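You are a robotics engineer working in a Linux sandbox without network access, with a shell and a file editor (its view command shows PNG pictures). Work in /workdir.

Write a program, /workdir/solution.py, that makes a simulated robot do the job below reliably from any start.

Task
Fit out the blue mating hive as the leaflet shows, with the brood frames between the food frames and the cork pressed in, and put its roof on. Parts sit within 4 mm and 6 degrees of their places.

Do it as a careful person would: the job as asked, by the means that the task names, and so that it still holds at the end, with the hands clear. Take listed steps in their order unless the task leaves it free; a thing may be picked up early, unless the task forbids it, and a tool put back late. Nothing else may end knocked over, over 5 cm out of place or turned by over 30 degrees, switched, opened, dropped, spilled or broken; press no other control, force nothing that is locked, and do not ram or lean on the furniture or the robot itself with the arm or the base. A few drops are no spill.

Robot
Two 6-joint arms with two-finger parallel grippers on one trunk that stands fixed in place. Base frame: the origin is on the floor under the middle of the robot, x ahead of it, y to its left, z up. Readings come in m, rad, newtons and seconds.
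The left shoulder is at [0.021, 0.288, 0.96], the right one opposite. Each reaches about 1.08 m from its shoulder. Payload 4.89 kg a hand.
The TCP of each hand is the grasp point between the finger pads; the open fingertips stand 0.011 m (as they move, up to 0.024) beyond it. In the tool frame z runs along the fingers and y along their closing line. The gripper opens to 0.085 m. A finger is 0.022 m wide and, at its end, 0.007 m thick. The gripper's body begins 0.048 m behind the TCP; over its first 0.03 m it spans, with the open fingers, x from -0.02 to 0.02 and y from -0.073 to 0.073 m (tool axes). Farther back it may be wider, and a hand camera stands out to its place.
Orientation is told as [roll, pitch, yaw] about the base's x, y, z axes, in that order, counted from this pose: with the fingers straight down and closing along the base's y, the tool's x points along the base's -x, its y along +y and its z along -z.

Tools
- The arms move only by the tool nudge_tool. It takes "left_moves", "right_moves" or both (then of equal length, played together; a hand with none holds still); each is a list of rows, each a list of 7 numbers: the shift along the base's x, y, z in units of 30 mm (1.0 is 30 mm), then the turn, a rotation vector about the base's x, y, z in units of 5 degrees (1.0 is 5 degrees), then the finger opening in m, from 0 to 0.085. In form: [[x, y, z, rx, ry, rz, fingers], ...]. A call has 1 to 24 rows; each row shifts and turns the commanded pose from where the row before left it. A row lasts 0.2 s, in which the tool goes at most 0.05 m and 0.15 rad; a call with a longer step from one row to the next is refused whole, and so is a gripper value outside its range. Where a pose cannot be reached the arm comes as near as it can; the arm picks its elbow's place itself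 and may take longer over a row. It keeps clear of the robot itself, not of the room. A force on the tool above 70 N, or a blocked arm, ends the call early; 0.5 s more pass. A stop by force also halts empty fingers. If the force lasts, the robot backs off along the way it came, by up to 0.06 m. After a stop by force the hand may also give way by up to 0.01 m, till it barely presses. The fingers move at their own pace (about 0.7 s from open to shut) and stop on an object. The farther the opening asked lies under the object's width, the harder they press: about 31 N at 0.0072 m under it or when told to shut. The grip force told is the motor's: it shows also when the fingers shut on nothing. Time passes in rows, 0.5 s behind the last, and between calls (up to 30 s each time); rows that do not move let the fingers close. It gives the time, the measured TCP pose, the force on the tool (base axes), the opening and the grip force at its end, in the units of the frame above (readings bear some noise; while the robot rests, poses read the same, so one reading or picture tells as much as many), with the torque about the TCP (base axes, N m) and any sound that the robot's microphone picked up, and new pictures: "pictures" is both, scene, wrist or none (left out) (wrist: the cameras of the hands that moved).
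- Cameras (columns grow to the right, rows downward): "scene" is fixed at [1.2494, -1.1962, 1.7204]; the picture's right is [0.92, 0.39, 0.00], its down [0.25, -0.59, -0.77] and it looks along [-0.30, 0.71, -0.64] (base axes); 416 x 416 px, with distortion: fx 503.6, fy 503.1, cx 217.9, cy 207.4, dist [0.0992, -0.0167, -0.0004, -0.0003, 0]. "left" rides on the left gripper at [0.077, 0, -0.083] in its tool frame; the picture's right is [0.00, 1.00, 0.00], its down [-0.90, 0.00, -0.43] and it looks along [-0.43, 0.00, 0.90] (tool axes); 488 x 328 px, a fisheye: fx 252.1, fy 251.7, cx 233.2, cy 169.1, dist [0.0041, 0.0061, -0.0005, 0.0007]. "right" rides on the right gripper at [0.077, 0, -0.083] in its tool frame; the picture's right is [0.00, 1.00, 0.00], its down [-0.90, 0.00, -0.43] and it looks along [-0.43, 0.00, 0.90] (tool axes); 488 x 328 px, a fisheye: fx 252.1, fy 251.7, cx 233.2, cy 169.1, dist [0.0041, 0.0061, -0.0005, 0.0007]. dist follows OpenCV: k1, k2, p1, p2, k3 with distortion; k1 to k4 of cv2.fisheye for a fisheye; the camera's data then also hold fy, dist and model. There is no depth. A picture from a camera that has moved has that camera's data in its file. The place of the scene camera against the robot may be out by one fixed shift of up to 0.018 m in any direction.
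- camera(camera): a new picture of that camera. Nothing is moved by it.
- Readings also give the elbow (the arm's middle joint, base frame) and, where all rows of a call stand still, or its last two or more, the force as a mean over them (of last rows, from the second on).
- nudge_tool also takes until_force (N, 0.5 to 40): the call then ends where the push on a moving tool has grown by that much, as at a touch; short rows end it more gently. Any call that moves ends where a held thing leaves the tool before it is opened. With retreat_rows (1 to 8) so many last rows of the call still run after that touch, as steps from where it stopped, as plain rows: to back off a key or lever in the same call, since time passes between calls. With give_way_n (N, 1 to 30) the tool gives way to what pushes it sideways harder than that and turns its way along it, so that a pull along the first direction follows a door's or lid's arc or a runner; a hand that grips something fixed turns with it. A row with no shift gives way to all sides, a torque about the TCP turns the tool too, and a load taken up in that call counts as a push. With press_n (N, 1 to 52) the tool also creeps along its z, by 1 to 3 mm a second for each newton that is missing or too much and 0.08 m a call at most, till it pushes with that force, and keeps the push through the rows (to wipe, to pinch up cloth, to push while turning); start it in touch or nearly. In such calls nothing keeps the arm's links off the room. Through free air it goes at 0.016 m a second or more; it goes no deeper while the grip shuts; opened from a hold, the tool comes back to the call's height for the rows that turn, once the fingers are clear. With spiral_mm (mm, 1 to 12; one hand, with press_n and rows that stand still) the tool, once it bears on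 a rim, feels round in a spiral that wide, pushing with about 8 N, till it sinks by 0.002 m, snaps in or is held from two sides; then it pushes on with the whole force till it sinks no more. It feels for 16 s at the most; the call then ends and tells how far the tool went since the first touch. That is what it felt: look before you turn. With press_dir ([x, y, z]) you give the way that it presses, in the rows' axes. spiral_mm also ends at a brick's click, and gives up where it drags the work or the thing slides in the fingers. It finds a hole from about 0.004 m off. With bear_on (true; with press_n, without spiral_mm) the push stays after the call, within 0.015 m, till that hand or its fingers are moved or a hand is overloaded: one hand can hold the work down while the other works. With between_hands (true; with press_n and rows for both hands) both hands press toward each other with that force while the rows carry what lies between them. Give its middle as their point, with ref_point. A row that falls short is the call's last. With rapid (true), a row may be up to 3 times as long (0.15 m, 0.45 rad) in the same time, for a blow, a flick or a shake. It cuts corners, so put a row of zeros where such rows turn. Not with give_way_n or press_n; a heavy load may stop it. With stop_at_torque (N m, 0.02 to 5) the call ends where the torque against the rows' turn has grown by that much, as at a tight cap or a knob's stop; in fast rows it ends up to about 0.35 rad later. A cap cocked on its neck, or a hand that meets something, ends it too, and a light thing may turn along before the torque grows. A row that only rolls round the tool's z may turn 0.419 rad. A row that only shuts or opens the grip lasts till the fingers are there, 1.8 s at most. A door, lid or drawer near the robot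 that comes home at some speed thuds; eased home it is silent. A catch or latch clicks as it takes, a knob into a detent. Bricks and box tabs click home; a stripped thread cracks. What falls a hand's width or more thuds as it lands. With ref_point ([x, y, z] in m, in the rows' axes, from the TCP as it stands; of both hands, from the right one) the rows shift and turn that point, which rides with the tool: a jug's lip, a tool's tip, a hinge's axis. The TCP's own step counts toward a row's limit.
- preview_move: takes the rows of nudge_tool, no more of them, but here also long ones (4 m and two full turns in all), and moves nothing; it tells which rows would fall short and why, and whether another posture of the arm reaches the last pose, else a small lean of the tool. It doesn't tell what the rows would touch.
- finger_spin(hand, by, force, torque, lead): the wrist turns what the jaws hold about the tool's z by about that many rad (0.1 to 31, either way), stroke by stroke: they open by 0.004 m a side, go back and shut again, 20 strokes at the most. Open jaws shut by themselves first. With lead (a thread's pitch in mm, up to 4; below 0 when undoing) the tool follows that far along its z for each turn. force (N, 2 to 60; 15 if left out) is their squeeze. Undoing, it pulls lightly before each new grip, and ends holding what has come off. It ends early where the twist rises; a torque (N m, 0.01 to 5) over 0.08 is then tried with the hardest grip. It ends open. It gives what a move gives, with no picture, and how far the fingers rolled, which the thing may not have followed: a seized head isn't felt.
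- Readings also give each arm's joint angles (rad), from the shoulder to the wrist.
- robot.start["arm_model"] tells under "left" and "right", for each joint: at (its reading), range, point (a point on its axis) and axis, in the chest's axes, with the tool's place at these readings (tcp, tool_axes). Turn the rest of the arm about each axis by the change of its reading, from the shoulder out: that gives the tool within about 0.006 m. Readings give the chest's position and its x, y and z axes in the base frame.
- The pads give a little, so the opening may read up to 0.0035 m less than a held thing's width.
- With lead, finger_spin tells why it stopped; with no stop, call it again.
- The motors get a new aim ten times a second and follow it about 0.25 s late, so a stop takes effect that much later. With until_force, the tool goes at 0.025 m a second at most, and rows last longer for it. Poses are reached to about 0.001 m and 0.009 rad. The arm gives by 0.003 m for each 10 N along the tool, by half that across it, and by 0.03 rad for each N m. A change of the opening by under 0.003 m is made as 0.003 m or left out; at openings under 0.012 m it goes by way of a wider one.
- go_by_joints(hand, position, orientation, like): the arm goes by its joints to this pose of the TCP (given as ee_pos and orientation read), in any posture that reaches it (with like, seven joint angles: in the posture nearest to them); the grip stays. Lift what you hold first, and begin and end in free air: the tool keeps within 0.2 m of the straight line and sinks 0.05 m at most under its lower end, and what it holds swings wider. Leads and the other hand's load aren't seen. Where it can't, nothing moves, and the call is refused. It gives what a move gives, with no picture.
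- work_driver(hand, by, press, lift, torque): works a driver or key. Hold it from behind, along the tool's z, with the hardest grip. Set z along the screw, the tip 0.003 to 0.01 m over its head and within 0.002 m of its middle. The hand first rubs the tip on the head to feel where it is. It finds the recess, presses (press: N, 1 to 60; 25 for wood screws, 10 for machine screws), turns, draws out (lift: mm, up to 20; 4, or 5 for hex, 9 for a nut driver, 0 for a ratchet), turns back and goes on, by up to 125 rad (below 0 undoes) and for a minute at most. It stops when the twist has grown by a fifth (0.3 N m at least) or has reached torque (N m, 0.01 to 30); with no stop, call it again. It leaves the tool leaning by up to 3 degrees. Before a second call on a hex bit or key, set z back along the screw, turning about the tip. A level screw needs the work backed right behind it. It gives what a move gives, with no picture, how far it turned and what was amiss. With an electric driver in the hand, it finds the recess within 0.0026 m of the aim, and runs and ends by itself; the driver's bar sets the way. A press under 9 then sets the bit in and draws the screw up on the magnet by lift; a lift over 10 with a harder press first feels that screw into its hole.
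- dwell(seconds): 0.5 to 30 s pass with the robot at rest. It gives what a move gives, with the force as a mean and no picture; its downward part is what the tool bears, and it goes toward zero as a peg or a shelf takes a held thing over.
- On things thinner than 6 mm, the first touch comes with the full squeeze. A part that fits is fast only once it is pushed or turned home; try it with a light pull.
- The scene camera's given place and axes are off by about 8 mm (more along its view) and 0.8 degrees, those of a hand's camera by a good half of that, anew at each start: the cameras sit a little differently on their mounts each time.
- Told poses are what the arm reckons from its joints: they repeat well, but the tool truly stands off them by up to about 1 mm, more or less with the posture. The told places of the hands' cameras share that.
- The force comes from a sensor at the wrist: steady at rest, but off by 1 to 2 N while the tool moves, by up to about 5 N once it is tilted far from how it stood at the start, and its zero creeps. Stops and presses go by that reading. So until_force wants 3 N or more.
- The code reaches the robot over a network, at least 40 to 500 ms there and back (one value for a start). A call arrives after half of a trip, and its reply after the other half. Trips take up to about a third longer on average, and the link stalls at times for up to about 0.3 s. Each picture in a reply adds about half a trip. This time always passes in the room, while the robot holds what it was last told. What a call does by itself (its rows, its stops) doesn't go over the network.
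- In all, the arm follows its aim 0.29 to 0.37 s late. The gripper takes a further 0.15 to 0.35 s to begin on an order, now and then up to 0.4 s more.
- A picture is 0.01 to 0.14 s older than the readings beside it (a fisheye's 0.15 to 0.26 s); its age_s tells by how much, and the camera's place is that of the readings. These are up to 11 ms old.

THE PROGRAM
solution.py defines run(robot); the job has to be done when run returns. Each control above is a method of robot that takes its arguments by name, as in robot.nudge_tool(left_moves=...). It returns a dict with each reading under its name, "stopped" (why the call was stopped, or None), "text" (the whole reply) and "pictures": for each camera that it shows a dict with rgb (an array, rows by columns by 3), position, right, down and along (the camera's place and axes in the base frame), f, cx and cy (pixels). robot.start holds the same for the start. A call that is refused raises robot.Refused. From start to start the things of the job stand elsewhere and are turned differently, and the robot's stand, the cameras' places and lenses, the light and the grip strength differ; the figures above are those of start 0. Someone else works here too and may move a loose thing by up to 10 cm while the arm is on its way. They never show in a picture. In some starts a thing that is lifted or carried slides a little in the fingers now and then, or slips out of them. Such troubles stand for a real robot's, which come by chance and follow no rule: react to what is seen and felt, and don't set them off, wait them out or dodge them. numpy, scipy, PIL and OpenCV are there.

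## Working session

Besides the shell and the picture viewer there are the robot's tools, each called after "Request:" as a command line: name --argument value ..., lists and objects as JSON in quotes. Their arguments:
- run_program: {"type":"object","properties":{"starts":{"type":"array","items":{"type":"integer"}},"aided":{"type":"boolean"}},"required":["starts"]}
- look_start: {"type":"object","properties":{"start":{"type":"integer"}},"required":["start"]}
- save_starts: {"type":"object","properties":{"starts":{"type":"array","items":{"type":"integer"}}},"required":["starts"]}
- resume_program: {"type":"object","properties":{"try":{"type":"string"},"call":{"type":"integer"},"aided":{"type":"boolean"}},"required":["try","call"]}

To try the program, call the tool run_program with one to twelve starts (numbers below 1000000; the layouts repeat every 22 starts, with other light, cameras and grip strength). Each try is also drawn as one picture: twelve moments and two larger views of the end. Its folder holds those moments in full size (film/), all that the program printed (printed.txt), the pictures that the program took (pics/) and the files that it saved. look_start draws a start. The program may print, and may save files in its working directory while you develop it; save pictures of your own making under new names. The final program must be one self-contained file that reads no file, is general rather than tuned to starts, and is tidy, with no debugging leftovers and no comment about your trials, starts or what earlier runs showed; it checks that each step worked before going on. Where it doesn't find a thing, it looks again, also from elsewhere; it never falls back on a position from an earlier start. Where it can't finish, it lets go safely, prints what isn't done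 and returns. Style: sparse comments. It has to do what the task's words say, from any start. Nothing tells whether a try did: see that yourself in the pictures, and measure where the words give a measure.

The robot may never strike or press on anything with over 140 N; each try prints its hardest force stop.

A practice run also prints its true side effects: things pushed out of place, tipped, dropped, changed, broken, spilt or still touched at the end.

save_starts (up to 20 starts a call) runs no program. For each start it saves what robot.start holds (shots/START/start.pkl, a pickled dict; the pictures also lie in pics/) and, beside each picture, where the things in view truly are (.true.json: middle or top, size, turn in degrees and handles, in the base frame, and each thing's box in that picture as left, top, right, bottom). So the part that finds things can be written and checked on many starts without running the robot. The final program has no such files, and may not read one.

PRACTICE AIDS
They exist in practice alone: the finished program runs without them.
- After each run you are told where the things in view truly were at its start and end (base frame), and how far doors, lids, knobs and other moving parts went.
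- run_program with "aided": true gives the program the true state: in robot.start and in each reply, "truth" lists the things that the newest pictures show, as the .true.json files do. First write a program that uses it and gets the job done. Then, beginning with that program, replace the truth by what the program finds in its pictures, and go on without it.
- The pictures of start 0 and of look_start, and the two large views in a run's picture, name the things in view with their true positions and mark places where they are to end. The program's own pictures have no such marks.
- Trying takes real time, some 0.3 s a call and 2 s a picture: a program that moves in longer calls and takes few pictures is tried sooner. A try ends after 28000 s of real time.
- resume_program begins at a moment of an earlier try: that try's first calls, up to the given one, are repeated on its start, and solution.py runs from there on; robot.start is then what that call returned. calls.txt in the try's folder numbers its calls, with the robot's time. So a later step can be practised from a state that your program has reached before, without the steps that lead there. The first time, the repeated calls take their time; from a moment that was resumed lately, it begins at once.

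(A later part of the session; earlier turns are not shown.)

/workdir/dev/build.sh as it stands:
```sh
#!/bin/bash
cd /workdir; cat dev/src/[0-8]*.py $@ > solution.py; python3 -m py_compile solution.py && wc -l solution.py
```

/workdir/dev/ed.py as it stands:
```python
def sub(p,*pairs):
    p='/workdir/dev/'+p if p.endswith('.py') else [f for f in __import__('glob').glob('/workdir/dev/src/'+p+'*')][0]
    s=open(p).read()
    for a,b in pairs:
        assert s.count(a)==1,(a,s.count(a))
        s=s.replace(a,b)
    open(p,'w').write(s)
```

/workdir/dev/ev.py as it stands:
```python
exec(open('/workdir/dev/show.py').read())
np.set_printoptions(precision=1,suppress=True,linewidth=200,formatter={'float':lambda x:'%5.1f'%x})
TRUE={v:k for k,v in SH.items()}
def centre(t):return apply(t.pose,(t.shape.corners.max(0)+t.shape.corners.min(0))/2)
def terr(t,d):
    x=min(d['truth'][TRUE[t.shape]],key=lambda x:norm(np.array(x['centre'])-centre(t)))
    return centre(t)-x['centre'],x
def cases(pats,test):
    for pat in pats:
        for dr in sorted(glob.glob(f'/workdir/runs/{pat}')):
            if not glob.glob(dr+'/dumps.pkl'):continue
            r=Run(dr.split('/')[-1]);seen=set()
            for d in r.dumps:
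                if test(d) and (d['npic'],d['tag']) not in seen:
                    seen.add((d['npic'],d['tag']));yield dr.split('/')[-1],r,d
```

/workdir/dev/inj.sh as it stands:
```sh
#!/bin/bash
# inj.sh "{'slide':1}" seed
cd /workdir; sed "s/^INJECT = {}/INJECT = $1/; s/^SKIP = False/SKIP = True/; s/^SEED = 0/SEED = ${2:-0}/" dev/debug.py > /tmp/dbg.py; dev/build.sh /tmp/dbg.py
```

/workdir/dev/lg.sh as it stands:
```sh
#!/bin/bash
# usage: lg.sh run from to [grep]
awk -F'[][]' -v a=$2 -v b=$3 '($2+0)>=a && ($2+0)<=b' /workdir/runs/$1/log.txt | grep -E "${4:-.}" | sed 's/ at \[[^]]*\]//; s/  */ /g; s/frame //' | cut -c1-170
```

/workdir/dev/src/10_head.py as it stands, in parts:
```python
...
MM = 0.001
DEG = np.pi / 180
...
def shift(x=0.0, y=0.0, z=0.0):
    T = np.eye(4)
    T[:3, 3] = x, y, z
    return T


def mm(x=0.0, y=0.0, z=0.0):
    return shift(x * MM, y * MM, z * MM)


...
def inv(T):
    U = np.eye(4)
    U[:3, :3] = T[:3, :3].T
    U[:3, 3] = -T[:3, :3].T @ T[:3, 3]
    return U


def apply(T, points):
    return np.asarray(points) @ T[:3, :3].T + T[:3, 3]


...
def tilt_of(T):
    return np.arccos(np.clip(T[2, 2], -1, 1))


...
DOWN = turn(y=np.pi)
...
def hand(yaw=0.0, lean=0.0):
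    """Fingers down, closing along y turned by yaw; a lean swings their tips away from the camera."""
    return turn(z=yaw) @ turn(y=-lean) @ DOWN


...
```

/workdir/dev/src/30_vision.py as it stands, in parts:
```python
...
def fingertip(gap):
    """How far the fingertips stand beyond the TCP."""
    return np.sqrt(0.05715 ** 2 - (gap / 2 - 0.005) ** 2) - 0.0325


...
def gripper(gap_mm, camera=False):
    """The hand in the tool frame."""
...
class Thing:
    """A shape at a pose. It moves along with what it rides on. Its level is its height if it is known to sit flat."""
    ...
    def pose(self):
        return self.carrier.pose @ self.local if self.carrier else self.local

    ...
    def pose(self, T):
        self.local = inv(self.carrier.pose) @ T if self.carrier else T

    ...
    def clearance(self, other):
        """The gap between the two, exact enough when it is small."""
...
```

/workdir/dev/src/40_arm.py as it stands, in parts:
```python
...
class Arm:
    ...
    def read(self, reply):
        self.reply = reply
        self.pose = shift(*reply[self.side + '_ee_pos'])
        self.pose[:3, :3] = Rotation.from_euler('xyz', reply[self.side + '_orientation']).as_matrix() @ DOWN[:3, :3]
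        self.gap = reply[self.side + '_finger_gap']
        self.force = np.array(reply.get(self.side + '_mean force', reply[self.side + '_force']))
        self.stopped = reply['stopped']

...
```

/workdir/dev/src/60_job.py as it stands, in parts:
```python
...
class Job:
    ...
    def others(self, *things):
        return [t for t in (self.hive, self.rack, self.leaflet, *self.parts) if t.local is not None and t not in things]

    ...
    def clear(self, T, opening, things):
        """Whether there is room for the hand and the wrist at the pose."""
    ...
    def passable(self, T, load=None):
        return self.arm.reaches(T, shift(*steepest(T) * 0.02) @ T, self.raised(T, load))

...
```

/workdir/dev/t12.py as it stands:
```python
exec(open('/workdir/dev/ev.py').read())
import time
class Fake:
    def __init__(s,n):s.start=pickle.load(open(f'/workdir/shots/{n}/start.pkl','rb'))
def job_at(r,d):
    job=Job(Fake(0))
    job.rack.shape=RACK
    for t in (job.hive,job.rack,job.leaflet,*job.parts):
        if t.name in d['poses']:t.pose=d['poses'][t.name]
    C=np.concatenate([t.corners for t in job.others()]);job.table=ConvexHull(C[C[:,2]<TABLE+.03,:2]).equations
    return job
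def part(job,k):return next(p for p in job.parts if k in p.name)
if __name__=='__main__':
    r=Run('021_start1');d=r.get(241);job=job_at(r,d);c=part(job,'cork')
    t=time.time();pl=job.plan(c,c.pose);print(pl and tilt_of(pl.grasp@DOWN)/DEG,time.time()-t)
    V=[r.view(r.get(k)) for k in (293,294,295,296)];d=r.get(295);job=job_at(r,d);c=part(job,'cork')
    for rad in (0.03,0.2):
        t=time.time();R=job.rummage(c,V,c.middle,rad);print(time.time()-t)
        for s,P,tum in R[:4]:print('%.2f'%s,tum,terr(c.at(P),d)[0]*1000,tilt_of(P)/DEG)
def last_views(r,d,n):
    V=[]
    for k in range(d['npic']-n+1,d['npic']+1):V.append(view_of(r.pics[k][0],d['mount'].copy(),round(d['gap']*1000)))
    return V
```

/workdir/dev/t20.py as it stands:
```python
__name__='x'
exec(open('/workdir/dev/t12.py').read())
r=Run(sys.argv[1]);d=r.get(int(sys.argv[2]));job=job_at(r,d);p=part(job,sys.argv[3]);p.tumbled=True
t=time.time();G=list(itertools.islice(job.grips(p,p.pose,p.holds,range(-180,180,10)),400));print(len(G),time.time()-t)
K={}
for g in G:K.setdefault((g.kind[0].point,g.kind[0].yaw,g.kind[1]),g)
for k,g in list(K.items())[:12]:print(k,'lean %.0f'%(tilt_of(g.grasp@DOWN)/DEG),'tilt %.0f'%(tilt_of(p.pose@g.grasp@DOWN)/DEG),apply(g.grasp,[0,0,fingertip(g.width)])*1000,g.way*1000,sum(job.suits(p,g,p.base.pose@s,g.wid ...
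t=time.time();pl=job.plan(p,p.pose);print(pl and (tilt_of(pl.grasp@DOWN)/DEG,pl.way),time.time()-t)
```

```bash
cd /workdir; cat > /tmp/q.py <<'E'
__name__='x'
exec(open('/workdir/dev/t12.py').read())
r=Run('027_start142');d=r.get(136);job=job_at(r,d);p=part(job,'first food');p.tumbled=True
L=inv(job.rack.pose)@p.pose
print(L[:3,:3]*100)
for q in [(6,0,25),(-6,0,25),(6,0,8),(-6,0,8),(10,0,8),(-10,0,8),(10,0,0),(-10,0,0),(8,0,-80)]:print(q,apply(L,np.array(q)*MM)*1000)
print([(o.name,round(p.clearance(o)*1000,1)) for o in job.others(p) if p.clearance(o)<.02])
for yaw in (0,180):
  for lean in (-60,-40,-20,0,20,40,60):
    for aside in (0,5,-5):
      g=mm(0,0,17)@hand(yaw*DEG,lean*DEG)@mm(aside,0,2)@shift(z=-fingertip(.03));T=p.pose@g
      if tilt_of(T@DOWN)>55*DEG:continue
      h=Thing('h',gripper(38,True),T)
      print(yaw,lean,aside,'tilt %.0f'%(tilt_of(T@DOWN)/DEG),job.passable(T),job.clear(T,.034,[p]),[(o.name,round(h.clearance(o)*1000,1)) for o in job.others(p) if h.clearance(o)<.003])
E
python3 /tmp/q.py | head -42
```

```text
[[ -2.8 -100.0  -1.3]
 [ 89.2  -3.1  45.1]
 [-45.1   0.1  89.2]]
(6, 0, 25) [ 34.0 106.0  96.6]
(-6, 0, 25) [ 34.4  95.3 102.0]
(6, 0, 8) [ 34.3  98.4  81.5]
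(-6, 0, 8) [ 34.6  87.7  86.9]
(10, 0, 8) [ 34.1 101.9  79.7]
(-10, 0, 8) [ 34.7  84.1  88.7]
(10, 0, 0) [ 34.2  98.3  72.5]
(-10, 0, 0) [ 34.8  80.5  81.5]
(8, 0, -80) [ 35.3  60.4   2.0]
[('rack', np.float64(-2.3))]
0 -20 0 tilt 47 False True [('rack', np.float64(-5.0))]
0 -20 5 tilt 47 False True [('rack', np.float64(-4.4))]
0 -20 -5 tilt 47 False True [('rack', np.float64(-5.2))]
0 0 0 tilt 27 True True [('rack', np.float64(-6.4))]
0 0 5 tilt 27 True True [('rack', np.float64(-3.9))]
0 0 -5 tilt 27 True True [('rack', np.float64(-6.1))]
0 20 0 tilt 7 True True [('rack', np.float64(-5.1))]
0 20 5 tilt 7 True True [('rack', np.float64(-0.9))]
0 20 -5 tilt 7 True True [('rack', np.float64(-4.8))]
0 40 0 tilt 13 True False [('rack', np.float64(-4.8))]
0 40 5 tilt 13 True False [('rack', np.float64(0.1))]
0 40 -5 tilt 13 True True [('rack', np.float64(-5.7))]
0 60 0 tilt 33 True False [('rack', np.float64(-2.8))]
0 60 5 tilt 33 True False [('rack', np.float64(0.5))]
0 60 -5 tilt 33 True True [('rack', np.float64(-3.1))]
180 -60 0 tilt 33 True False [('rack', np.float64(-2.8))]
180 -60 5 tilt 33 True True [('rack', np.float64(-3.1))]
180 -60 -5 tilt 33 True False [('rack', np.float64(0.5))]
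180 -40 0 tilt 13 True False [('rack', np.float64(-4.8))]
180 -40 5 tilt 13 True True [('rack', np.float64(-5.7))]
180 -40 -5 tilt 13 True False [('rack', np.float64(0.1))]
180 -20 0 tilt 7 True True [('rack', np.float64(-5.1))]
180 -20 5 tilt 7 True True [('rack', np.float64(-4.8))]
180 -20 -5 tilt 7 True True [('rack', np.float64(-0.9))]
180 0 0 tilt 27 True True [('rack', np.float64(-6.4))]
180 0 5 tilt 27 True True [('rack', np.float64(-6.1))]
180 0 -5 tilt 27 True True [('rack', np.float64(-3.9))]
180 20 0 tilt 47 False True [('rack', np.float64(-5.0))]
180 20 5 tilt 47 False True [('rack', np.float64(-5.2))]
```

```bash
cd /workdir; python3 - <<'E'
import sys;sys.path.insert(0,'/workdir/dev')
from ed import sub
sub('60',("""        for (room, aside), (_, hold, kind, aim) in itertools.product(((14, 0), (8, 0), (8, 5), (8, -5)), sorted(options, key=first)):
""","""        for (room, aside), (_, hold, kind, aim) in itertools.product(self.ROOMS, sorted(options, key=first)):
"""),
("    DITHER = ","    ROOMS = ((14, 0), (8, 0), (8, 5), (8, -5), (8, 8), (8, -8))\n    DITHER = "))
E
python3 dev/t20.py 027_start142 136 'first food'; dev/inj.sh "{'frame':.2,'excluder':.15,'feeder':.12,'holder':.25,'cork':.25,'slide':.2,'cover':.12,'roof':.12}" 1
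```

```text
16 14.271187782287598
((0, 0, 17), 180, -4) lean 80 tilt 53 [ -0.1   0.0  22.1] [  0.0  -0.0  30.0] 0
((0, 0, 17), 0, 4) lean 80 tilt 53 [ -0.1   0.0  22.1] [  0.0  -0.0  30.0] 0
((0, 0, 17), 0, 1) lean 20 tilt 7 [ -6.5   0.0  11.4] [  0.0  -0.0  30.0] 0
((0, 0, 17), 0, 2) lean 30 tilt 3 [ -6.4   0.0  12.1] [  0.0  -0.0  30.0] 0
((0, 0, 17), 180, -1) lean 20 tilt 7 [ -6.5   0.0  11.4] [  0.0  -0.0  30.0] 0
((0, 0, 17), 180, -2) lean 30 tilt 3 [ -6.4   0.0  12.1] [  0.0  -0.0  30.0] 0
(np.float64(15.000000000000018), array([  0.0,  -0.0,   0.0])) 3.251335382461548
1657 solution.py
```

Request:
run_program --starts '[144]' --aided true

```text
start 144: the program ran to its end; ended at 1029 s after 352 calls; force stops 0; side effects: none; picture: runs/028_start144/film.png
truly, at the start (base frame, m): hive body middle [0.718, -0.356, 0.809], turned 107.0 degrees; frame feeder middle [0.644, -0.146, 0.813], turned -42.0 degrees; queen excluder middle [0.61, -0.116, 0.811], turned -42.0 degrees; food frame middle [0.496, -0.015, 0.814], turned -42.0 degrees; brood frame middle [0.554, -0.067, 0.814], turned -42.0 degrees; brood frame middle [0.584, -0.092, 0.814], turned -42.0 degrees; food frame middle [0.525, -0.041, 0.814], turned -42.0 degrees; feeder lid middle [0.545, -0.248, 0.764], turned 165.0 degrees; entrance slide middle [0.464, -0.173, 0.786], turned -42.0 degrees; inner cover middle [0.946, -0.628, 0.765], turned -64.0 degrees; queen cell holder middle [0.489, -0.139, 0.769], turned 142.0 degrees; hive roof middle [1.096, -0.555, 0.782], turned -64.0 degrees; vent cork middle [0.429, -0.095, 0.762], turned -42.0 degrees; frame rack middle [0.537, -0.124, 0.795], turned -42.0 degrees; yellow t-shirt middle [0.831, 0.235, 0.777],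 its own corners (two of the hem, then the upper outer ends) [[0.81, 0.208, 0.747], [0.841, 0.221, 0.746], [0.934, 0.217, 0.746], [0.744, 0.287, 0.75]], the middle of its top edge [0.845, 0.28, 0.747], 19% lying open
truly, at the end (base frame, m): hive body middle [0.707, -0.357, 0.809], turned 108.0 degrees; frame feeder middle [0.716, -0.427, 0.817], turned 108.0 degrees; queen excluder middle [0.708, -0.402, 0.815], turned 108.0 degrees; food frame middle [0.673, -0.293, 0.818], turned 108.0 degrees; brood frame middle [0.683, -0.322, 0.818], turned 108.0 degrees; brood frame middle [0.692, -0.352, 0.818], turned 108.0 degrees; food frame middle [0.701, -0.381, 0.818], turned 108.0 degrees; feeder lid middle [0.716, -0.427, 0.856], turned -72.0 degrees; entrance slide middle [0.76, -0.34, 0.788], turned 108.0 degrees; inner cover middle [0.696, -0.361, 0.881], turned 108.0 degrees; queen cell holder middle [0.648, -0.318, 0.875], turned -108.0 degrees; hive roof middle [0.695, -0.36, 0.892], turned -72.0 degrees; vent cork middle [0.714, -0.419, 0.882], turned 82.0 degrees; frame rack middle [0.537, -0.124, 0.795], turned -42.0 degrees
```

```bash
cd /workdir; python3 dev/sum.py 028 | cut -c1-900; cat dev/sum.py
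```

```text
028_start144 |ensl 33 32 33 33 33 33 33 32 33 33 31 29 32 23 |fe -0 |feli 3 |quex 5 -0 |fibrfr INJ@151 <<it slipped out of the fingers@151>> found@166(e1,t98) noplan |fibrfr -87 setdown@180 <<the first brood frame lies the wrong way@180>> found@191(e1,t89) |fibrfr -1 |sebrfr -0 |fifofr -0 |sefofr 4 -0 |inco -0 |quceho -1 |co 1 pT |ro -0 DONE
import sys,glob,re
for d in sorted(glob.glob('/workdir/runs/'+sys.argv[1]+'*')):
    out=[];txt=open(d+'/log.txt').read()
    for l in txt.split('\n'):
        c=l.split(']')[0][1:]
        if m:=re.search(r'fetched (.*) True',l):out.append('|'+''.join(w[:2] for w in m[1].split()[-3:]))
        elif m:=re.search(r'lower stopped (\w+) part-seat \[(.*?)\]',l):out.append('%.0f'%float(m[2].split()[2]))
        elif 'NOT SEATED' in l:out.append(f'NS@{c}')
        elif m:=re.search(r'(?:attempt|free_hand|find) TROUBLE (.*)',l):out.append(f'<<{m[1]}@{c}>>')
        elif m:=re.search(r'(?:install|survey) HOPELESS (.*)',l):out.append(f'<<<{m[1]}@{c}>>>')
        elif 'set down' in l:out.append(f'setdown@{c}')
        elif m:=re.search(r'\] found .*err \[(.*?)\].*truetilt (\d+)',l):out.append(f'found@{c}(e%.0f,t{m[2]})'%max(abs(float(x)) for x in m[1].split()))
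        elif 'INJECT' in l:out.append(f'INJ@{c}')
        elif 'dragged' in l:out.append('drag')
        elif 'plan NONE' in l:out.append('noplan')
        elif m:=re.search(r'pressed cork (.*)',l):out.append('p'+m[1][0])
        elif 'out of reach' in l:out.append(f'OOR@{c}')
        elif 'sound' in l:out.append(f'snd@{c}')
        elif re.match(r'\w*Error',l):out.append(l[:80])
    print(d.split('/')[-1],' '.join(out),'DONE' if 'SEATED roof' in txt and 'Traceback' not in txt else 'FAILED')
```

Request:
run_program --starts '[145,146,147,148,149,150,151,152]' --aided true

```text
start 145: the program ran to its end; ended at 859 s after 275 calls; force stops 0; side effects: none; picture: runs/029_start145/film.png
truly, at the start (base frame, m): hive body middle [0.758, -0.367, 0.809], turned 48.0 degrees; frame feeder middle [0.651, -0.148, 0.813], turned -45.0 degrees; queen excluder middle [0.618, -0.116, 0.811], turned -45.0 degrees; food frame middle [0.511, -0.008, 0.814], turned -45.0 degrees; brood frame middle [0.566, -0.064, 0.814], turned -45.0 degrees; brood frame middle [0.593, -0.091, 0.814], turned -45.0 degrees; food frame middle [0.538, -0.036, 0.814], turned -45.0 degrees; feeder lid middle [0.504, -0.276, 0.763], turned -27.0 degrees; entrance slide middle [0.469, -0.165, 0.786], turned -45.0 degrees; inner cover middle [0.938, -0.676, 0.765], turned 136.0 degrees; queen cell holder middle [0.444, -0.218, 0.761], turned 127.0 degrees; hive roof middle [1.115, -0.553, 0.782], turned 171.0 degrees; vent cork middle [0.438, -0.085, 0.762], turned -45.0 degrees; frame rack middle [0.544, -0.12, 0.795], turned -45.0 degrees
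truly, at the end (base frame, m): hive body middle [0.757, -0.367, 0.809], turned 48.0 degrees; frame feeder middle [0.702, -0.41, 0.817], turned 49.0 degrees; queen excluder middle [0.719, -0.391, 0.815], turned 48.0 degrees; food frame middle [0.795, -0.305, 0.818], turned 48.0 degrees; brood frame middle [0.754, -0.35, 0.818], turned 48.0 degrees; brood frame middle [0.775, -0.328, 0.818], turned 49.0 degrees; food frame middle [0.734, -0.374, 0.818], turned 48.0 degrees; feeder lid middle [0.702, -0.41, 0.856], turned -131.0 degrees; entrance slide middle [0.799, -0.403, 0.788], turned 48.0 degrees; inner cover middle [0.748, -0.358, 0.881], turned 48.0 degrees; queen cell holder middle [0.762, -0.294, 0.875], turned 177.0 degrees; hive roof middle [0.747, -0.358, 0.892], turned -132.0 degrees; vent cork middle [0.708, -0.403, 0.882], turned 4.0 degrees; frame rack middle [0.545, -0.12, 0.795], turned -45.0 degrees

start 146: the program ran to its end; ended at 2033 s after 410 calls; force stops 0; side effects: none; picture: runs/029_start146/film.png
truly, at the start (base frame, m): hive body middle [0.838, -0.313, 0.809], turned 67.0 degrees; frame feeder middle [0.721, -0.148, 0.813], turned -45.0 degrees; queen excluder middle [0.689, -0.116, 0.811], turned -45.0 degrees; food frame middle [0.581, -0.008, 0.814], turned -45.0 degrees; brood frame middle [0.636, -0.064, 0.814], turned -45.0 degrees; brood frame middle [0.664, -0.091, 0.814], turned -45.0 degrees; food frame middle [0.609, -0.036, 0.814], turned -45.0 degrees; feeder lid middle [0.631, -0.247, 0.764], turned 168.0 degrees; entrance slide middle [0.54, -0.165, 0.786], turned -45.0 degrees; inner cover middle [0.989, -0.638, 0.765], turned -45.0 degrees; queen cell holder middle [0.433, -0.103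, 0.753], turned 36.0 degrees; hive roof middle [1.107, -0.522, 0.782], turned -45.0 degrees; vent cork middle [0.509, -0.085, 0.762], turned -45.0 degrees; frame rack middle [0.615, -0.12, 0.795], turned -45.0 degrees
truly, at the end (base frame, m): hive body middle [0.838, -0.313, 0.809], turned 67.0 degrees; frame feeder middle [0.799, -0.372, 0.817], turned 67.0 degrees; queen excluder middle [0.809, -0.348, 0.815], turned 67.0 degrees; food frame middle [0.853, -0.242, 0.818], turned 67.0 degrees; brood frame middle [0.841, -0.27, 0.818], turned 67.0 degrees; brood frame middle [0.831, -0.299, 0.818], turned 67.0 degrees; food frame middle [0.818, -0.328, 0.818], turned 67.0 degrees; feeder lid middle [0.799, -0.372, 0.856], turned 68.0 degrees; entrance slide middle [0.598, -0.155, 0.755], turned 28.0 degrees; inner cover middle [0.826, -0.308, 0.881], turned 67.0 degrees; queen cell holder middle [0.818, -0.244, 0.875], turned -57.0 degrees; hive roof middle [0.827, -0.309, 0.892], turned 67.0 degrees; vent cork middle [0.803, -0.364, 0.882], turned 23.0 degrees; frame rack middle [0.615, -0.12, 0.795], turned -45.0 degrees
SKIPPED no grip reaches the entrance slide

start 147: the program ran to its end; ended at 975 s after 376 calls; force stops 0; side effects: none; picture: runs/029_start147/film.png
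truly, at the start (base frame, m): hive body middle [0.817, -0.305, 0.809], turned -24.0 degrees; frame feeder middle [0.686, -0.184, 0.813], turned -45.0 degrees; queen excluder middle [0.653, -0.151, 0.811], turned -45.0 degrees; food frame middle [0.546, -0.044, 0.814], turned -45.0 degrees; brood frame middle [0.601, -0.099, 0.814], turned -45.0 degrees; brood frame middle [0.629, -0.126, 0.814], turned -45.0 degrees; food frame middle [0.573, -0.071, 0.814], turned -45.0 degrees; feeder lid middle [0.512, -0.29, 0.762], turned -39.0 degrees; entrance slide middle [0.504, -0.2, 0.786], turned -45.0 degrees; inner cover middle [0.889, -0.618, 0.765], turned -51.0 degrees; queen cell holder middle [0.422, -0.083, 0.761], turned -87.0 degrees; hive roof middle [1.018, -0.514, 0.782], turned -51.0 degrees; vent cork middle [0.474, -0.12, 0.762], turned -45.0 degrees; frame rack middle [0.58, -0.155, 0.795], turned -45.0 degrees
truly, at the end (base frame, m): hive body middle [0.822, -0.304, 0.809], turned -24.0 degrees; frame feeder middle [0.762, -0.265, 0.817], turned -23.0 degrees; queen excluder middle [0.787, -0.276, 0.815], turned -24.0 degrees; food frame middle [0.893, -0.32, 0.818], turned -24.0 degrees; brood frame middle [0.864, -0.309, 0.818], turned -24.0 degrees; brood frame middle [0.835, -0.296, 0.818], turned -24.0 degrees; food frame middle [0.808, -0.283, 0.818], turned -24.0 degrees; feeder lid middle [0.762, -0.264, 0.856], turned -23.0 degrees; entrance slide middle [0.799, -0.356, 0.788], turned -24.0 degrees; inner cover middle [0.828, -0.292, 0.881], turned -24.0 degrees; queen cell holder middle [0.893, -0.285, 0.875], turned -111.0 degrees; hive roof middle [0.829, -0.292, 0.892], turned 156.0 degrees; vent cork middle [0.773, -0.268, 0.882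], turned -69.0 degrees; frame rack middle [0.58, -0.155, 0.795], turned -45.0 degrees

start 148: the program ran to its end; ended at 2447 s after 508 calls; force stops 0; side effects: none; picture: runs/029_start148/film.png
truly, at the start (base frame, m): hive body middle [0.786, -0.298, 0.809], turned 112.0 degrees; frame feeder middle [0.721, -0.078, 0.813], turned -45.0 degrees; queen excluder middle [0.689, -0.045, 0.811], turned -45.0 degrees; food frame middle [0.581, 0.062, 0.814], turned -45.0 degrees; brood frame middle [0.636, 0.007, 0.814], turned -45.0 degrees; brood frame middle [0.664, -0.02, 0.814], turned -45.0 degrees; food frame middle [0.609, 0.035, 0.814], turned -45.0 degrees; feeder lid middle [0.622, -0.167, 0.764], turned 68.0 degrees; entrance slide middle [0.54, -0.094, 0.786], turned -45.0 degrees; inner cover middle [1.017, -0.582, 0.765], turned -34.0 degrees; queen cell holder middle [0.541, -0.184, 0.761], turned 154.0 degrees; hive roof middle [1.073, -0.389, 0.782], turned -43.0 degrees; vent cork middle [0.509, -0.014, 0.762], turned -45.0 degrees; frame rack middle [0.615, -0.049, 0.795], turned -45.0 degrees
truly, at the end (base frame, m): hive body middle [0.786, -0.298, 0.809], turned 112.0 degrees; frame feeder middle [0.8, -0.368, 0.817], turned 112.0 degrees; queen excluder middle [0.789, -0.343, 0.815], turned 112.0 degrees; food frame middle [0.748, -0.236, 0.818], turned 112.0 degrees; brood frame middle [0.759, -0.265, 0.818], turned 112.0 degrees; brood frame middle [0.77, -0.294, 0.818], turned 112.0 degrees; food frame middle [0.782, -0.323, 0.818], turned 112.0 degrees; feeder lid middle [0.8, -0.368, 0.856], turned -68.0 degrees; entrance slide middle [0.838, -0.277, 0.788], turned 112.0 degrees; inner cover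 middle [0.775, -0.302, 0.881], turned 112.0 degrees; queen cell holder middle [0.724, -0.262, 0.875], turned -93.0 degrees; hive roof middle [0.776, -0.303, 0.892], turned -68.0 degrees; vent cork middle [0.797, -0.358, 0.882], turned 84.0 degrees; frame rack middle [0.616, -0.049, 0.795], turned -45.0 degrees

start 149: the program ran to its end; ended at 700 s after 266 calls; force stops 0; side effects: none; picture: runs/029_start149/film.png
truly, at the start (base frame, m): hive body middle [0.747, -0.303, 0.809], turned 32.0 degrees; frame feeder middle [0.686, -0.113, 0.813], turned -45.0 degrees; queen excluder middle [0.653, -0.08, 0.811], turned -45.0 degrees; food frame middle [0.546, 0.027, 0.814], turned -45.0 degrees; brood frame middle [0.601, -0.028, 0.814], turned -45.0 degrees; brood frame middle [0.629, -0.056, 0.814], turned -45.0 degrees; food frame middle [0.573, -0.001, 0.814], turned -45.0 degrees; feeder lid middle [0.515, -0.215, 0.763], turned -53.0 degrees; entrance slide middle [0.504, -0.129, 0.786], turned -45.0 degrees; inner cover middle [0.882, -0.564, 0.765], turned 136.0 degrees; queen cell holder middle [0.693, 0.014, 0.761], turned -128.0 degrees; hive roof middle [1.04, -0.441, 0.782], turned -46.0 degrees; vent cork middle [0.474, -0.049, 0.762], turned -45.0 degrees; frame rack middle [0.58, -0.085, 0.795], turned -45.0 degrees
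truly, at the end (base frame, m): hive body middle [0.746, -0.302, 0.809], turned 32.0 degrees; frame feeder middle [0.68, -0.329, 0.817], turned 32.0 degrees; queen excluder middle [0.702, -0.314, 0.815], turned 32.0 degrees; food frame middle [0.801, -0.253, 0.818], turned 32.0 degrees; brood frame middle [0.775, -0.27, 0.818], turned 32.0 degrees; brood frame middle [0.748, -0.287, 0.818], turned 32.0 degrees; food frame middle [0.721, -0.302, 0.818], turned 32.0 degrees; feeder lid middle [0.681, -0.329, 0.856], turned -148.0 degrees; entrance slide middle [0.775, -0.35, 0.788], turned 32.0 degrees; inner cover middle [0.74, -0.291, 0.881], turned 32.0 degrees; queen cell holder middle [0.771, -0.234, 0.875], turned -95.0 degrees; hive roof middle [0.741, -0.291, 0.892], turned 32.0 degrees; vent cork middle [0.689, -0.323, 0.882], turned -11.0 degrees; frame rack middle [0.58, -0.084, 0.795], turned -45.0 degrees

start 150: the program ran to its end; ended at 5870 s after 918 calls; force stops 0; side effects: none; picture: runs/029_start150/film.png
truly, at the start (base frame, m): hive body middle [0.803, -0.426, 0.809], turned -26.0 degrees; frame feeder middle [0.721, -0.219, 0.813], turned -45.0 degrees; queen excluder middle [0.689, -0.187, 0.811], turned -45.0 degrees; food frame middle [0.581, -0.079, 0.814], turned -45.0 degrees; brood frame middle [0.636, -0.134, 0.814], turned -45.0 degrees; brood frame middle [0.664, -0.162, 0.814], turned -45.0 degrees; food frame middle [0.609, -0.107, 0.814], turned -45.0 degrees; feeder lid middle [0.6, -0.334, 0.764], turned 117.0 degrees; entrance slide middle [0.54, -0.235, 0.786], turned -45.0 degrees; inner cover middle [0.967, -0.671, 0.765], turned -41.0 degrees; queen cell holder middle [0.66, -0.025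, 0.761], turned 102.0 degrees; hive roof middle [1.075, -0.546, 0.782], turned -41.0 degrees; vent cork middle [0.509, -0.136, 0.762], turned 150.0 degrees; frame rack middle [0.615, -0.191, 0.795], turned -45.0 degrees
truly, at the end (base frame, m): hive body middle [0.8, -0.457, 0.809], turned -47.0 degrees; frame feeder middle [0.762, -0.397, 0.817], turned -47.0 degrees; queen excluder middle [0.779, -0.417, 0.815], turned -47.0 degrees; food frame middle [0.859, -0.5, 0.818], turned -47.0 degrees; brood frame middle [0.838, -0.478, 0.818], turned -47.0 degrees; brood frame middle [0.817, -0.455, 0.818], turned -47.0 degrees; food frame middle [0.795, -0.433, 0.818], turned -46.0 degrees; feeder lid middle [0.762, -0.397, 0.856], turned -47.0 degrees; entrance slide middle [0.75, -0.498, 0.787], turned -47.0 degrees; inner cover middle [0.81, -0.448, 0.881], turned -47.0 degrees; queen cell holder middle [0.872, -0.467, 0.875], turned 166.0 degrees; hive roof middle [1.063, -0.4, 0.775], turned -18.0 degrees; vent cork middle [0.769, -0.404, 0.882], turned 103.0 degrees; frame rack middle [0.615, -0.191, 0.795], turned -45.0 degrees
SKIPPED the entrance slide was not gripped
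SKIPPED no grip reaches the roof

start 151: the program ran to its end; ended at 1525 s after 536 calls; force stops 0; side effects: none; picture: runs/029_start151/film.png
truly, at the start (base frame, m): hive body middle [0.82, -0.333, 0.809], turned 33.0 degrees; frame feeder middle [0.719, -0.166, 0.813], turned -45.0 degrees; queen excluder middle [0.687, -0.133, 0.811], turned -45.0 degrees; food frame middle [0.58, -0.025, 0.814], turned -45.0 degrees; brood frame middle [0.635, -0.08, 0.814], turned -45.0 degrees; brood frame middle [0.662, -0.108, 0.814], turned -45.0 degrees; food frame middle [0.607, -0.052, 0.814], turned -45.0 degrees; feeder lid middle [0.603, -0.298, 0.764], turned -86.0 degrees; entrance slide middle [0.537, -0.181, 0.786], turned -45.0 degrees; inner cover middle [0.95, -0.583, 0.765], turned -47.0 degrees; queen cell holder middle [0.785, -0.091, 0.761], turned -107.0 degrees; hive roof middle [1.084, -0.481, 0.782], turned -41.0 degrees; vent cork middle [0.502, -0.112, 0.762], turned 93.0 degrees; frame rack middle [0.613, -0.137, 0.795], turned -45.0 degrees
truly, at the end (base frame, m): hive body middle [0.822, -0.339, 0.809], turned 36.0 degrees; frame feeder middle [0.758, -0.369, 0.817], turned 36.0 degrees; queen excluder middle [0.78, -0.354, 0.815], turned 36.0 degrees; food frame middle [0.873, -0.286, 0.818], turned 36.0 degrees; brood frame middle [0.848, -0.304, 0.818], turned 36.0 degrees; brood frame middle [0.823, -0.322, 0.818], turned 36.0 degrees; food frame middle [0.797, -0.34, 0.818], turned -144.0 degrees; feeder lid middle [0.758, -0.368, 0.856], turned 36.0 degrees; entrance slide middle [0.855, -0.384, 0.788], turned 36.0 degrees; inner cover middle [0.814, -0.328, 0.881], turned 36.0 degrees; queen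 cell holder middle [0.842, -0.27, 0.875], turned -71.0 degrees; hive roof middle [0.814, -0.328, 0.892], turned 36.0 degrees; vent cork middle [0.766, -0.363, 0.882], turned 128.0 degrees; frame rack middle [0.614, -0.135, 0.795], turned -45.0 degrees

start 152: the program ran to its end; ended at 5127 s after 898 calls; force stops 0; side effects: none; picture: runs/029_start152/film.png
truly, at the start (base frame, m): hive body middle [0.81, -0.406, 0.809], turned 27.0 degrees; frame feeder middle [0.681, -0.19, 0.813], turned -43.0 degrees; queen excluder middle [0.647, -0.158, 0.811], turned -43.0 degrees; food frame middle [0.536, -0.055, 0.814], turned -43.0 degrees; brood frame middle [0.593, -0.108, 0.814], turned -43.0 degrees; brood frame middle [0.622, -0.134, 0.814], turned -43.0 degrees; food frame middle [0.565, -0.081, 0.814], turned -43.0 degrees; feeder lid middle [0.6, -0.27, 0.764], turned 138.0 degrees; entrance slide middle [0.5, -0.212, 0.786], turned -43.0 degrees; inner cover middle [0.932, -0.643, 0.765], turned 132.0 degrees; queen cell holder middle [0.562, -0.216, 0.769], turned 61.0 degrees; hive roof middle [1.093, -0.55, 0.782], turned -57.0 degrees; vent cork middle [0.467, -0.133, 0.762], turned -43.0 degrees; frame rack middle [0.574, -0.165, 0.795], turned -43.0 degrees
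truly, at the end (base frame, m): hive body middle [0.81, -0.406, 0.809], turned 28.0 degrees; frame feeder middle [0.742, -0.426, 0.817], turned -152.0 degrees; queen excluder middle [0.765, -0.414, 0.815], turned -153.0 degrees; food frame middle [0.868, -0.361, 0.818], turned 27.0 degrees; brood frame middle [0.84, -0.375, 0.818], turned 27.0 degrees; brood frame middle [0.812, -0.39, 0.818], turned 27.0 degrees; food frame middle [0.785, -0.404, 0.818], turned 27.0 degrees; feeder lid middle [0.742, -0.426, 0.856], turned -152.0 degrees; entrance slide middle [0.836, -0.455, 0.788], turned 27.0 degrees; inner cover middle [0.803, -0.395, 0.881], turned 28.0 degrees; queen cell holder middle [0.839, -0.34, 0.875], turned 88.0 degrees; hive roof middle [0.803, -0.395, 0.892], turned -152.0 degrees; vent cork middle [0.751, -0.422, 0.883], turned -1.0 degrees; frame rack middle [0.575, -0.165, 0.795], turned -43.0 degrees
SKIPPED the cork is no longer where it was
```

```bash
cd /workdir; python3 - <<'E'
s=open('dev/sum.py').read()
s=s.replace("        elif 'dragged' in l","        elif 'pushed' in l:out.append('push')\n        elif 'dragged' in l")
s=s.replace("    print(d.split","    o=' '.join(out)\n    for a,b in (('it slipped out of the fingers','slip'),('is no longer where it was','gone'),('lies the wrong way','regr'),('lies out of the way','far'),('no grip reaches the','nogrip'),('was not gripped','notgr'),('does not sit right','nosit'),('noplan noplan','noplan'),('the ',''),('entrance ',''),('queen cell ',''),(' frame',''),('<<','<'),('>>','>')):o=o.replace(a,b)\n    out=[' '.join(x for x in re.split(r' (?=\\|)',o) if len(sys.argv)>2 or not re.fullmatch(r'\\|\\w+( -?\\d+){0,4}( pT)?',x))]\n    print(d.split")
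open('dev/sum.py','w').write(s)
E
python3 dev/sum.py 029 | cut -c1-1300
```

```text
029_start145 |fibrfr INJ@93 <slip@93> found@108(e1,t0) |co 2 pT <roof gone@252> DONE
029_start146 |ensl INJ@16 <slip@16> found@32(e1,t90) noplan <nogrip slide@32> found@44(e1,t90) noplan <nogrip slide@44> found@56(e1,t90) noplan <nogrip slide@56> found@68(e1,t90) noplan <nogrip slide@68> found@80(e1,t90) noplan <nogrip slide@80> found@92(e1,t90) noplan <nogrip slide@92> found@104(e1,t90) noplan <nogrip slide@104> found@116(e0,t90) noplan <nogrip slide@116> found@128(e1,t90) noplan <nogrip slide@128> found@140(e1,t90) noplan <nogrip slide@140> found@152(e1,t90) noplan <nogrip slide@152> <<nogrip slide@152>> |feli INJ@181 <slip@181> found@196(e1,t0) |co 1 pT noplan drag <roof far@384> DONE
029_start147 |feli 4 4 5 5 5 5 -1 |fibrfr 7 8 11 8 7 12 14 13 14 12 14 13 7 8 14 14 <first brood does not go in@194> -6 setdown@201 |quceho 1 found@327(e1,t0) DONE
029_start148 |fibrfr <slip@95> found@121(e1,t159) noplan |fibrfr -67 setdown@136 <first brood regr@136> found@182(e44,t89) noplan <first brood notgr@190> found@209(e2,t89) |fibrfr <slip@217> found@263(e42,t89) noplan <first brood notgr@271> found@282(e1,t89) |fibrfr 6 6 5 6 7 6 -0 |inco INJ@408 <slip@408> found@422(e0,t0) DONE
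029_start149 |inco -0 found@199(e2,t0) DONE
029_start150 |ensl 24 NS@30 <slide nosit@30> found@43(e0,t15) <slide gone@45> found@69(e497,t15) noplan <slide gone@71> found@94(e474,t15) <slide gone@96> found@136(e317,t15) noplan <slide notgr@144> found@193(e407,t15) <slide gone@195> found@220(e473,t15) noplan <slide notgr@228> found@264(e421,t15) <slide gone@266> <slide gone@298> found@309(e496,t15) noplan <slide notgr@317> found@348(e606,t15) noplan <slide gone@351> found@401(e546,t15) noplan <slide notgr@409> <<slide notgr@409>> |feli INJ@439 <slip@439> found@454(e1,t7) |inco -0 found@621(e0,t0) |quceho INJ@631 <slip@631> found@647(e1,t73) |ro INJ@703 <slip@703> found@719(e1,t173) noplan drag <nogrip roof@725> found@739(e1,t164) noplan OOR@744 OOR@745 drag <nogrip roof@745> found@758(e0,t176) noplan OOR@763 OOR@764 drag <nogrip roof@764> found@778(e1,t164) noplan OOR@783 OOR@784 drag <nogrip roof@784> found@797(e0,t164) noplan OOR@802 OOR@803 drag <nogrip roof@803> found@816(e1,t164) noplan OOR@821 OOR@822 drag <nogrip roof@822> found@835(e1,t164) noplan OOR@840 OOR@841 drag <nogrip roof@841> found@854(e1,t164) noplan OOR@859 OOR@860 drag <nogrip roof@860> found@873(e1,t164) noplan drag <nogrip roof@879> found@892(e1,t164) noplan OOR@897 OOR@898 drag <nogrip roof@898> found@911(e1,t164) noplan OOR@916 OOR@917 drag <nogrip r
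029_start151 |fifofr INJ@146 <slip@146> found@163(e1,t89) |fifofr 6 4 6 5 4 7 8 7 6 9 4 7 4 6 9 9 <first food does not go in@254> 40 setdown@261 found@272(e2,t89) |fifofr 5 5 6 4 4 5 6 5 6 4 7 4 7 5 6 7 <first food does not go in@354> 41 setdown@361 found@374(e1,t86) |inco 3 4 3 4 3 4 0 found@464(e1,t0) DONE
029_start152 |fe INJ@35 <slip@35> found@51(e0,t0) |fe 5 6 7 0 <feeder lid gone@91> found@102(e1,t0) |quex INJ@147 <slip@147> found@163(e1,t94) noplan |quex -86 setdown@178 <queen excluder regr@178> found@189(e1,t89) |sebrfr INJ@234 <slip@234> found@251(e1,t34) |co INJ@348 <slip@348> found@401(e424,t52) <cork notgr@409> found@456(e673,t52) noplan <nogrip cork@456> found@493(e653,t52) noplan <nogrip cork@493> found@531(e672,t52) noplan <nogrip cork@531> found@574(e673,t52) noplan <nogrip cork@574> found@620(e667,t52) noplan <nogrip cork@620> found@663(e672,t52) noplan <nogrip cork@663> found@707(e670,t52) noplan <nogrip cork@707> found@753(e657,t52) noplan <nogrip cork@753> found@800(e3,t52) |co 4 pF <cork nosit@830> found@872(e140,t60) noplan <cork gone@874> <<cork gone@874>> DONE
```

```bash
cd /workdir; dev/lg.sh 029_start150 8 45 | cut -c1-150 | head -40; dev/lg.sh 028_start144 14 70 'hold|lower' | cut -c1-150 | head -34
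```

```text
[8] match entrance slide True score 0.45 yaw -45.6 tilt 0.2 | err [-0.2 -0.1 -0.2] dyaw -0.6 truetilt 0
[8] plan entrance slide w 28 grasp yaw 90 lean 0 tip [ 0. -7. 53.] seat yaw 0 0.1s
[10] match entrance slide True score 0.63 yaw -44.4 tilt 0.3 | err [-0.8 0.2 -0. ] dyaw 0.6 truetilt 0
[10] match entrance slide True score 0.52 yaw -44.8 tilt 0.3 | err [-0.8 -0. 0.6] dyaw 0.2 truetilt 0
[15] fetched entrance slide True gap 28.1
[16] hold score 0.51 gap 28.1 slip [-2.1 1.5 0. ] [ 1.2 -1.3 -0.1] 0.5s yaw -25.8 tilt 5.3 | err [2. 4.3 1.1] dyaw 0.2 truetilt 3
[16] match hive True score 0.56 yaw -25.9 tilt 0.2 | err [-0.3 0.7 -0.4] dyaw 0.1 truetilt 0
[19] hold score 0.27 gap 28.1 slip [-2.2 1.5 -0.1] [ 0.8 -1.1 0. ] 0.5s yaw -26.0 tilt 3.8 | err [1.9 4.1 1. ] dyaw -0.0 truetilt 5
[19] match hive True score 0.43 yaw -25.9 tilt 0.1 | err [-0.4 0.8 -0.2] dyaw 0.1 truetilt 0
[24] lower stopped False part-seat [-0.4 1. 24. ] force [-0.2 -0.5 0.8]
[28] match hive True score 0.44 yaw -25.9 tilt 0.1 | err [-0.5 0.8 -0. ] dyaw 0.1 truetilt 0
[28] match entrance slide False score 0.07 yaw -26.0 tilt 3.5 | err [ 5.5 6.1 25. ] dyaw -0.0 truetilt 15
[29] match hive True score 0.51 yaw -25.8 tilt 0.2 | err [-0.5 0.7 -0.1] dyaw 0.2 truetilt 0
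[29] match entrance slide False score 0.10 yaw -26.0 tilt 3.4 | err [ 5.4 6. 25. ] dyaw 0.0 truetilt 15
[30] match hive True score 0.53 yaw -25.9 tilt 0.3 | err [-0.6 0.8 -0.3] dyaw 0.1 truetilt 0
[30] match entrance slide False score 0.09 yaw -26.0 tilt 3.3 | err [ 5.4 6. 24.9] dyaw -0.0 truetilt 15
[30] NOT SEATED entrance slide 24.2 [-0.4 1. 24. ]
[30] attempt TROUBLE the entrance slide does not sit right
[32] match hive True score 0.46 yaw -25.8 tilt 0.1 | err [-0.9 -0. 0. ] dyaw 0.2 truetilt 0
[33] match entrance slide False score 0.10 yaw -26.0 tilt 3.4 | err [ 5. 5.2 25.1] dyaw 0.0 truetilt 15
[38] rummage entrance slide r0.2 n4 52s 
[38] 0.25 True yaw -25.4 tilt 15.5 | err [-0.4 0.1 0.4] dyaw 0.6 truetilt 15 
[38] 0.25 True yaw -25.4 tilt 15.5 | err [-0.4 0.1 0.5] dyaw 0.6 truetilt 15
[43] rummage entrance slide r0.03 n4 24s 
[43] 0.33 True yaw -25.4 tilt 15.5 | err [-0.3 0.3 0.5] dyaw 0.6 truetilt 15 
[43] 0.33 True yaw -25.4 tilt 15.5 | err [-0.3 0.3 0.6] dyaw 0.6 truetilt 15
[43] found entrance slide True yaw -25.4 tilt 15.5 | err [-0.3 0.3 0.5] dyaw 0.6 truetilt 15
[43] plan entrance slide w 28 grasp yaw 90 lean 45 tip [ 0. -7. 59.] seat yaw 0 0.5s
[45] match entrance slide False score 0.12 yaw -25.4 tilt 15.5 | err [-0.3 0.3 0.5] dyaw 0.6 truetilt 15
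[45] attempt TROUBLE the entrance slide is no longer where it was
[17] hold score 0.71 gap 28.1 slip [-2.5 -0.8 -1.1] [0.1 5.8 0.1] 0.5s yaw 107.0 tilt 2.0 | err [-1.1 1.1 0.3] dyaw 0.0 truetilt 2
[20] hold score 0.53 gap 28.1 slip [ 2.6 -1.1 -0.4] [-0.3 -0. -0. ] 0.5s yaw 107.2 tilt 9.4 | err [-0.1 0.7 0.2] dyaw 0.2 truetilt 3
[22] lower stopped True part-seat [ 0.1 0.9 33.1] force [-0.3 0.5 1.8]
[24] hold score 0.51 gap 28.1 slip [ 1.8 -1. 0.3] [0. 0.3 0.1] 0.5s yaw 107.0 tilt 5.9 | err [-1.3 0.6 -0.5] dyaw 0.0 truetilt 0
[27] lower stopped True part-seat [-0.2 2.5 32.4] force [ 0.1 -0.2 1.1]
[29] hold score 0.52 gap 28.1 slip [ 2. -1. -0.1] [-0.1 0.3 0. ] 0.4s yaw 107.2 tilt 5.9 | err [-1. 0.8 -0.3] dyaw 0.2 truetilt 0
[31] lower stopped True part-seat [-0.3 -0.2 32.8] force [-0.3 0. 1. ]
[33] hold score 0.52 gap 28.1 slip [ 2.5 -0.7 -0.4] [0.1 0.3 0. ] 0.4s yaw 107.6 tilt 6.0 | err [-0.2 0.7 -0.2] dyaw -0.4 truetilt 0
[35] lower stopped True part-seat [ 1.1 0.7 33. ] force [-0.2 0. 1.1]
[37] hold score 0.53 gap 28.1 slip [ 2.8 -0.7 -0.6] [0.1 0.1 0.1] 0.5s yaw 107.1 tilt 5.8 | err [0.1 0.8 0.4] dyaw 0.1 truetilt 1
[39] lower stopped True part-seat [-1. 0.9 33.3] force [-0.5 -0.6 0.5]
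[41] hold score 0.56 gap 28.1 slip [ 2.3 -1. -0.6] [-0.3 0.1 0. ] 0.5s yaw 107.2 tilt 6.6 | err [-0.4 0.9 0.1] dyaw 0.2 truetilt 1
[43] lower stopped True part-seat [ 0.1 2.9 33.2] force [-0.8 -0.2 1.1]
[45] hold score 0.55 gap 28.1 slip [ 2.6 -0.8 -0.5] [-0. 0. 0.] 0.3s yaw 107.6 tilt 6.1 | err [-0.6 1.4 0.2] dyaw -0.4 truetilt 0
[47] lower stopped True part-seat [ 0.1 -1.4 33.2] force [-0.7 -0.2 0.7]
[49] hold score 0.52 gap 28.1 slip [ 2. -0.9 0.3] [0.1 0.3 0. ] 0.5s yaw 107.6 tilt 6.5 | err [-1. 0.8 -0.5] dyaw -0.4 truetilt 1
[51] lower stopped True part-seat [ 1.3 2.3 32.5] force [0. 0.4 1.3]
[53] hold score 0.53 gap 28.1 slip [ 2.2 -0.9 -0. ] [-0.1 0.3 0. ] 0.4s yaw 107.7 tilt 6.0 | err [-0.5 0.8 -0.2] dyaw -0.3 truetilt 0
[55] lower stopped True part-seat [-1.3 -0.3 32.7] force [-0.4 0.5 1.6]
[57] hold score 0.52 gap 28.1 slip [ 2.6 -0.9 -0.4] [0. 0.2 0. ] 0.4s yaw 108.1 tilt 6.0 | err [0. 1.2 0.1] dyaw 0.1 truetilt 0
[60] lower stopped True part-seat [-0.6 3.5 33.2] force [-0.4 0.6 1.2]
[62] hold score 0.69 gap 28.1 slip [-0.5 -0.8 1. ] [-0.1 4.2 -0. ] 0.5s yaw 107.7 tilt 2.8 | err [-0.6 0.7 -1.8] dyaw -0.3 truetilt 1
[64] lower stopped True part-seat [ 1.2 -0.4 31.2] force [-0.2 0.2 1.2]
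[66] hold score 0.69 gap 28.1 slip [-0.1 -0.9 1.1] [0.1 4. 0. ] 0.5s yaw 108.3 tilt 5.2 | err [-0.5 0.6 -1.7] dyaw 0.3 truetilt 3
[68] lower stopped True part-seat [ 1.3 0.9 29.4] force [-0.3 -0.2 0.8]
[70] hold score 0.68 gap 28.1 slip [ 0. -0.9 1.1] [-0.1 3.8 0. ] 0.5s yaw 107.8 tilt 5.2 | err [-0.5 1. -2.3] dyaw -0.2 truetilt 3
```

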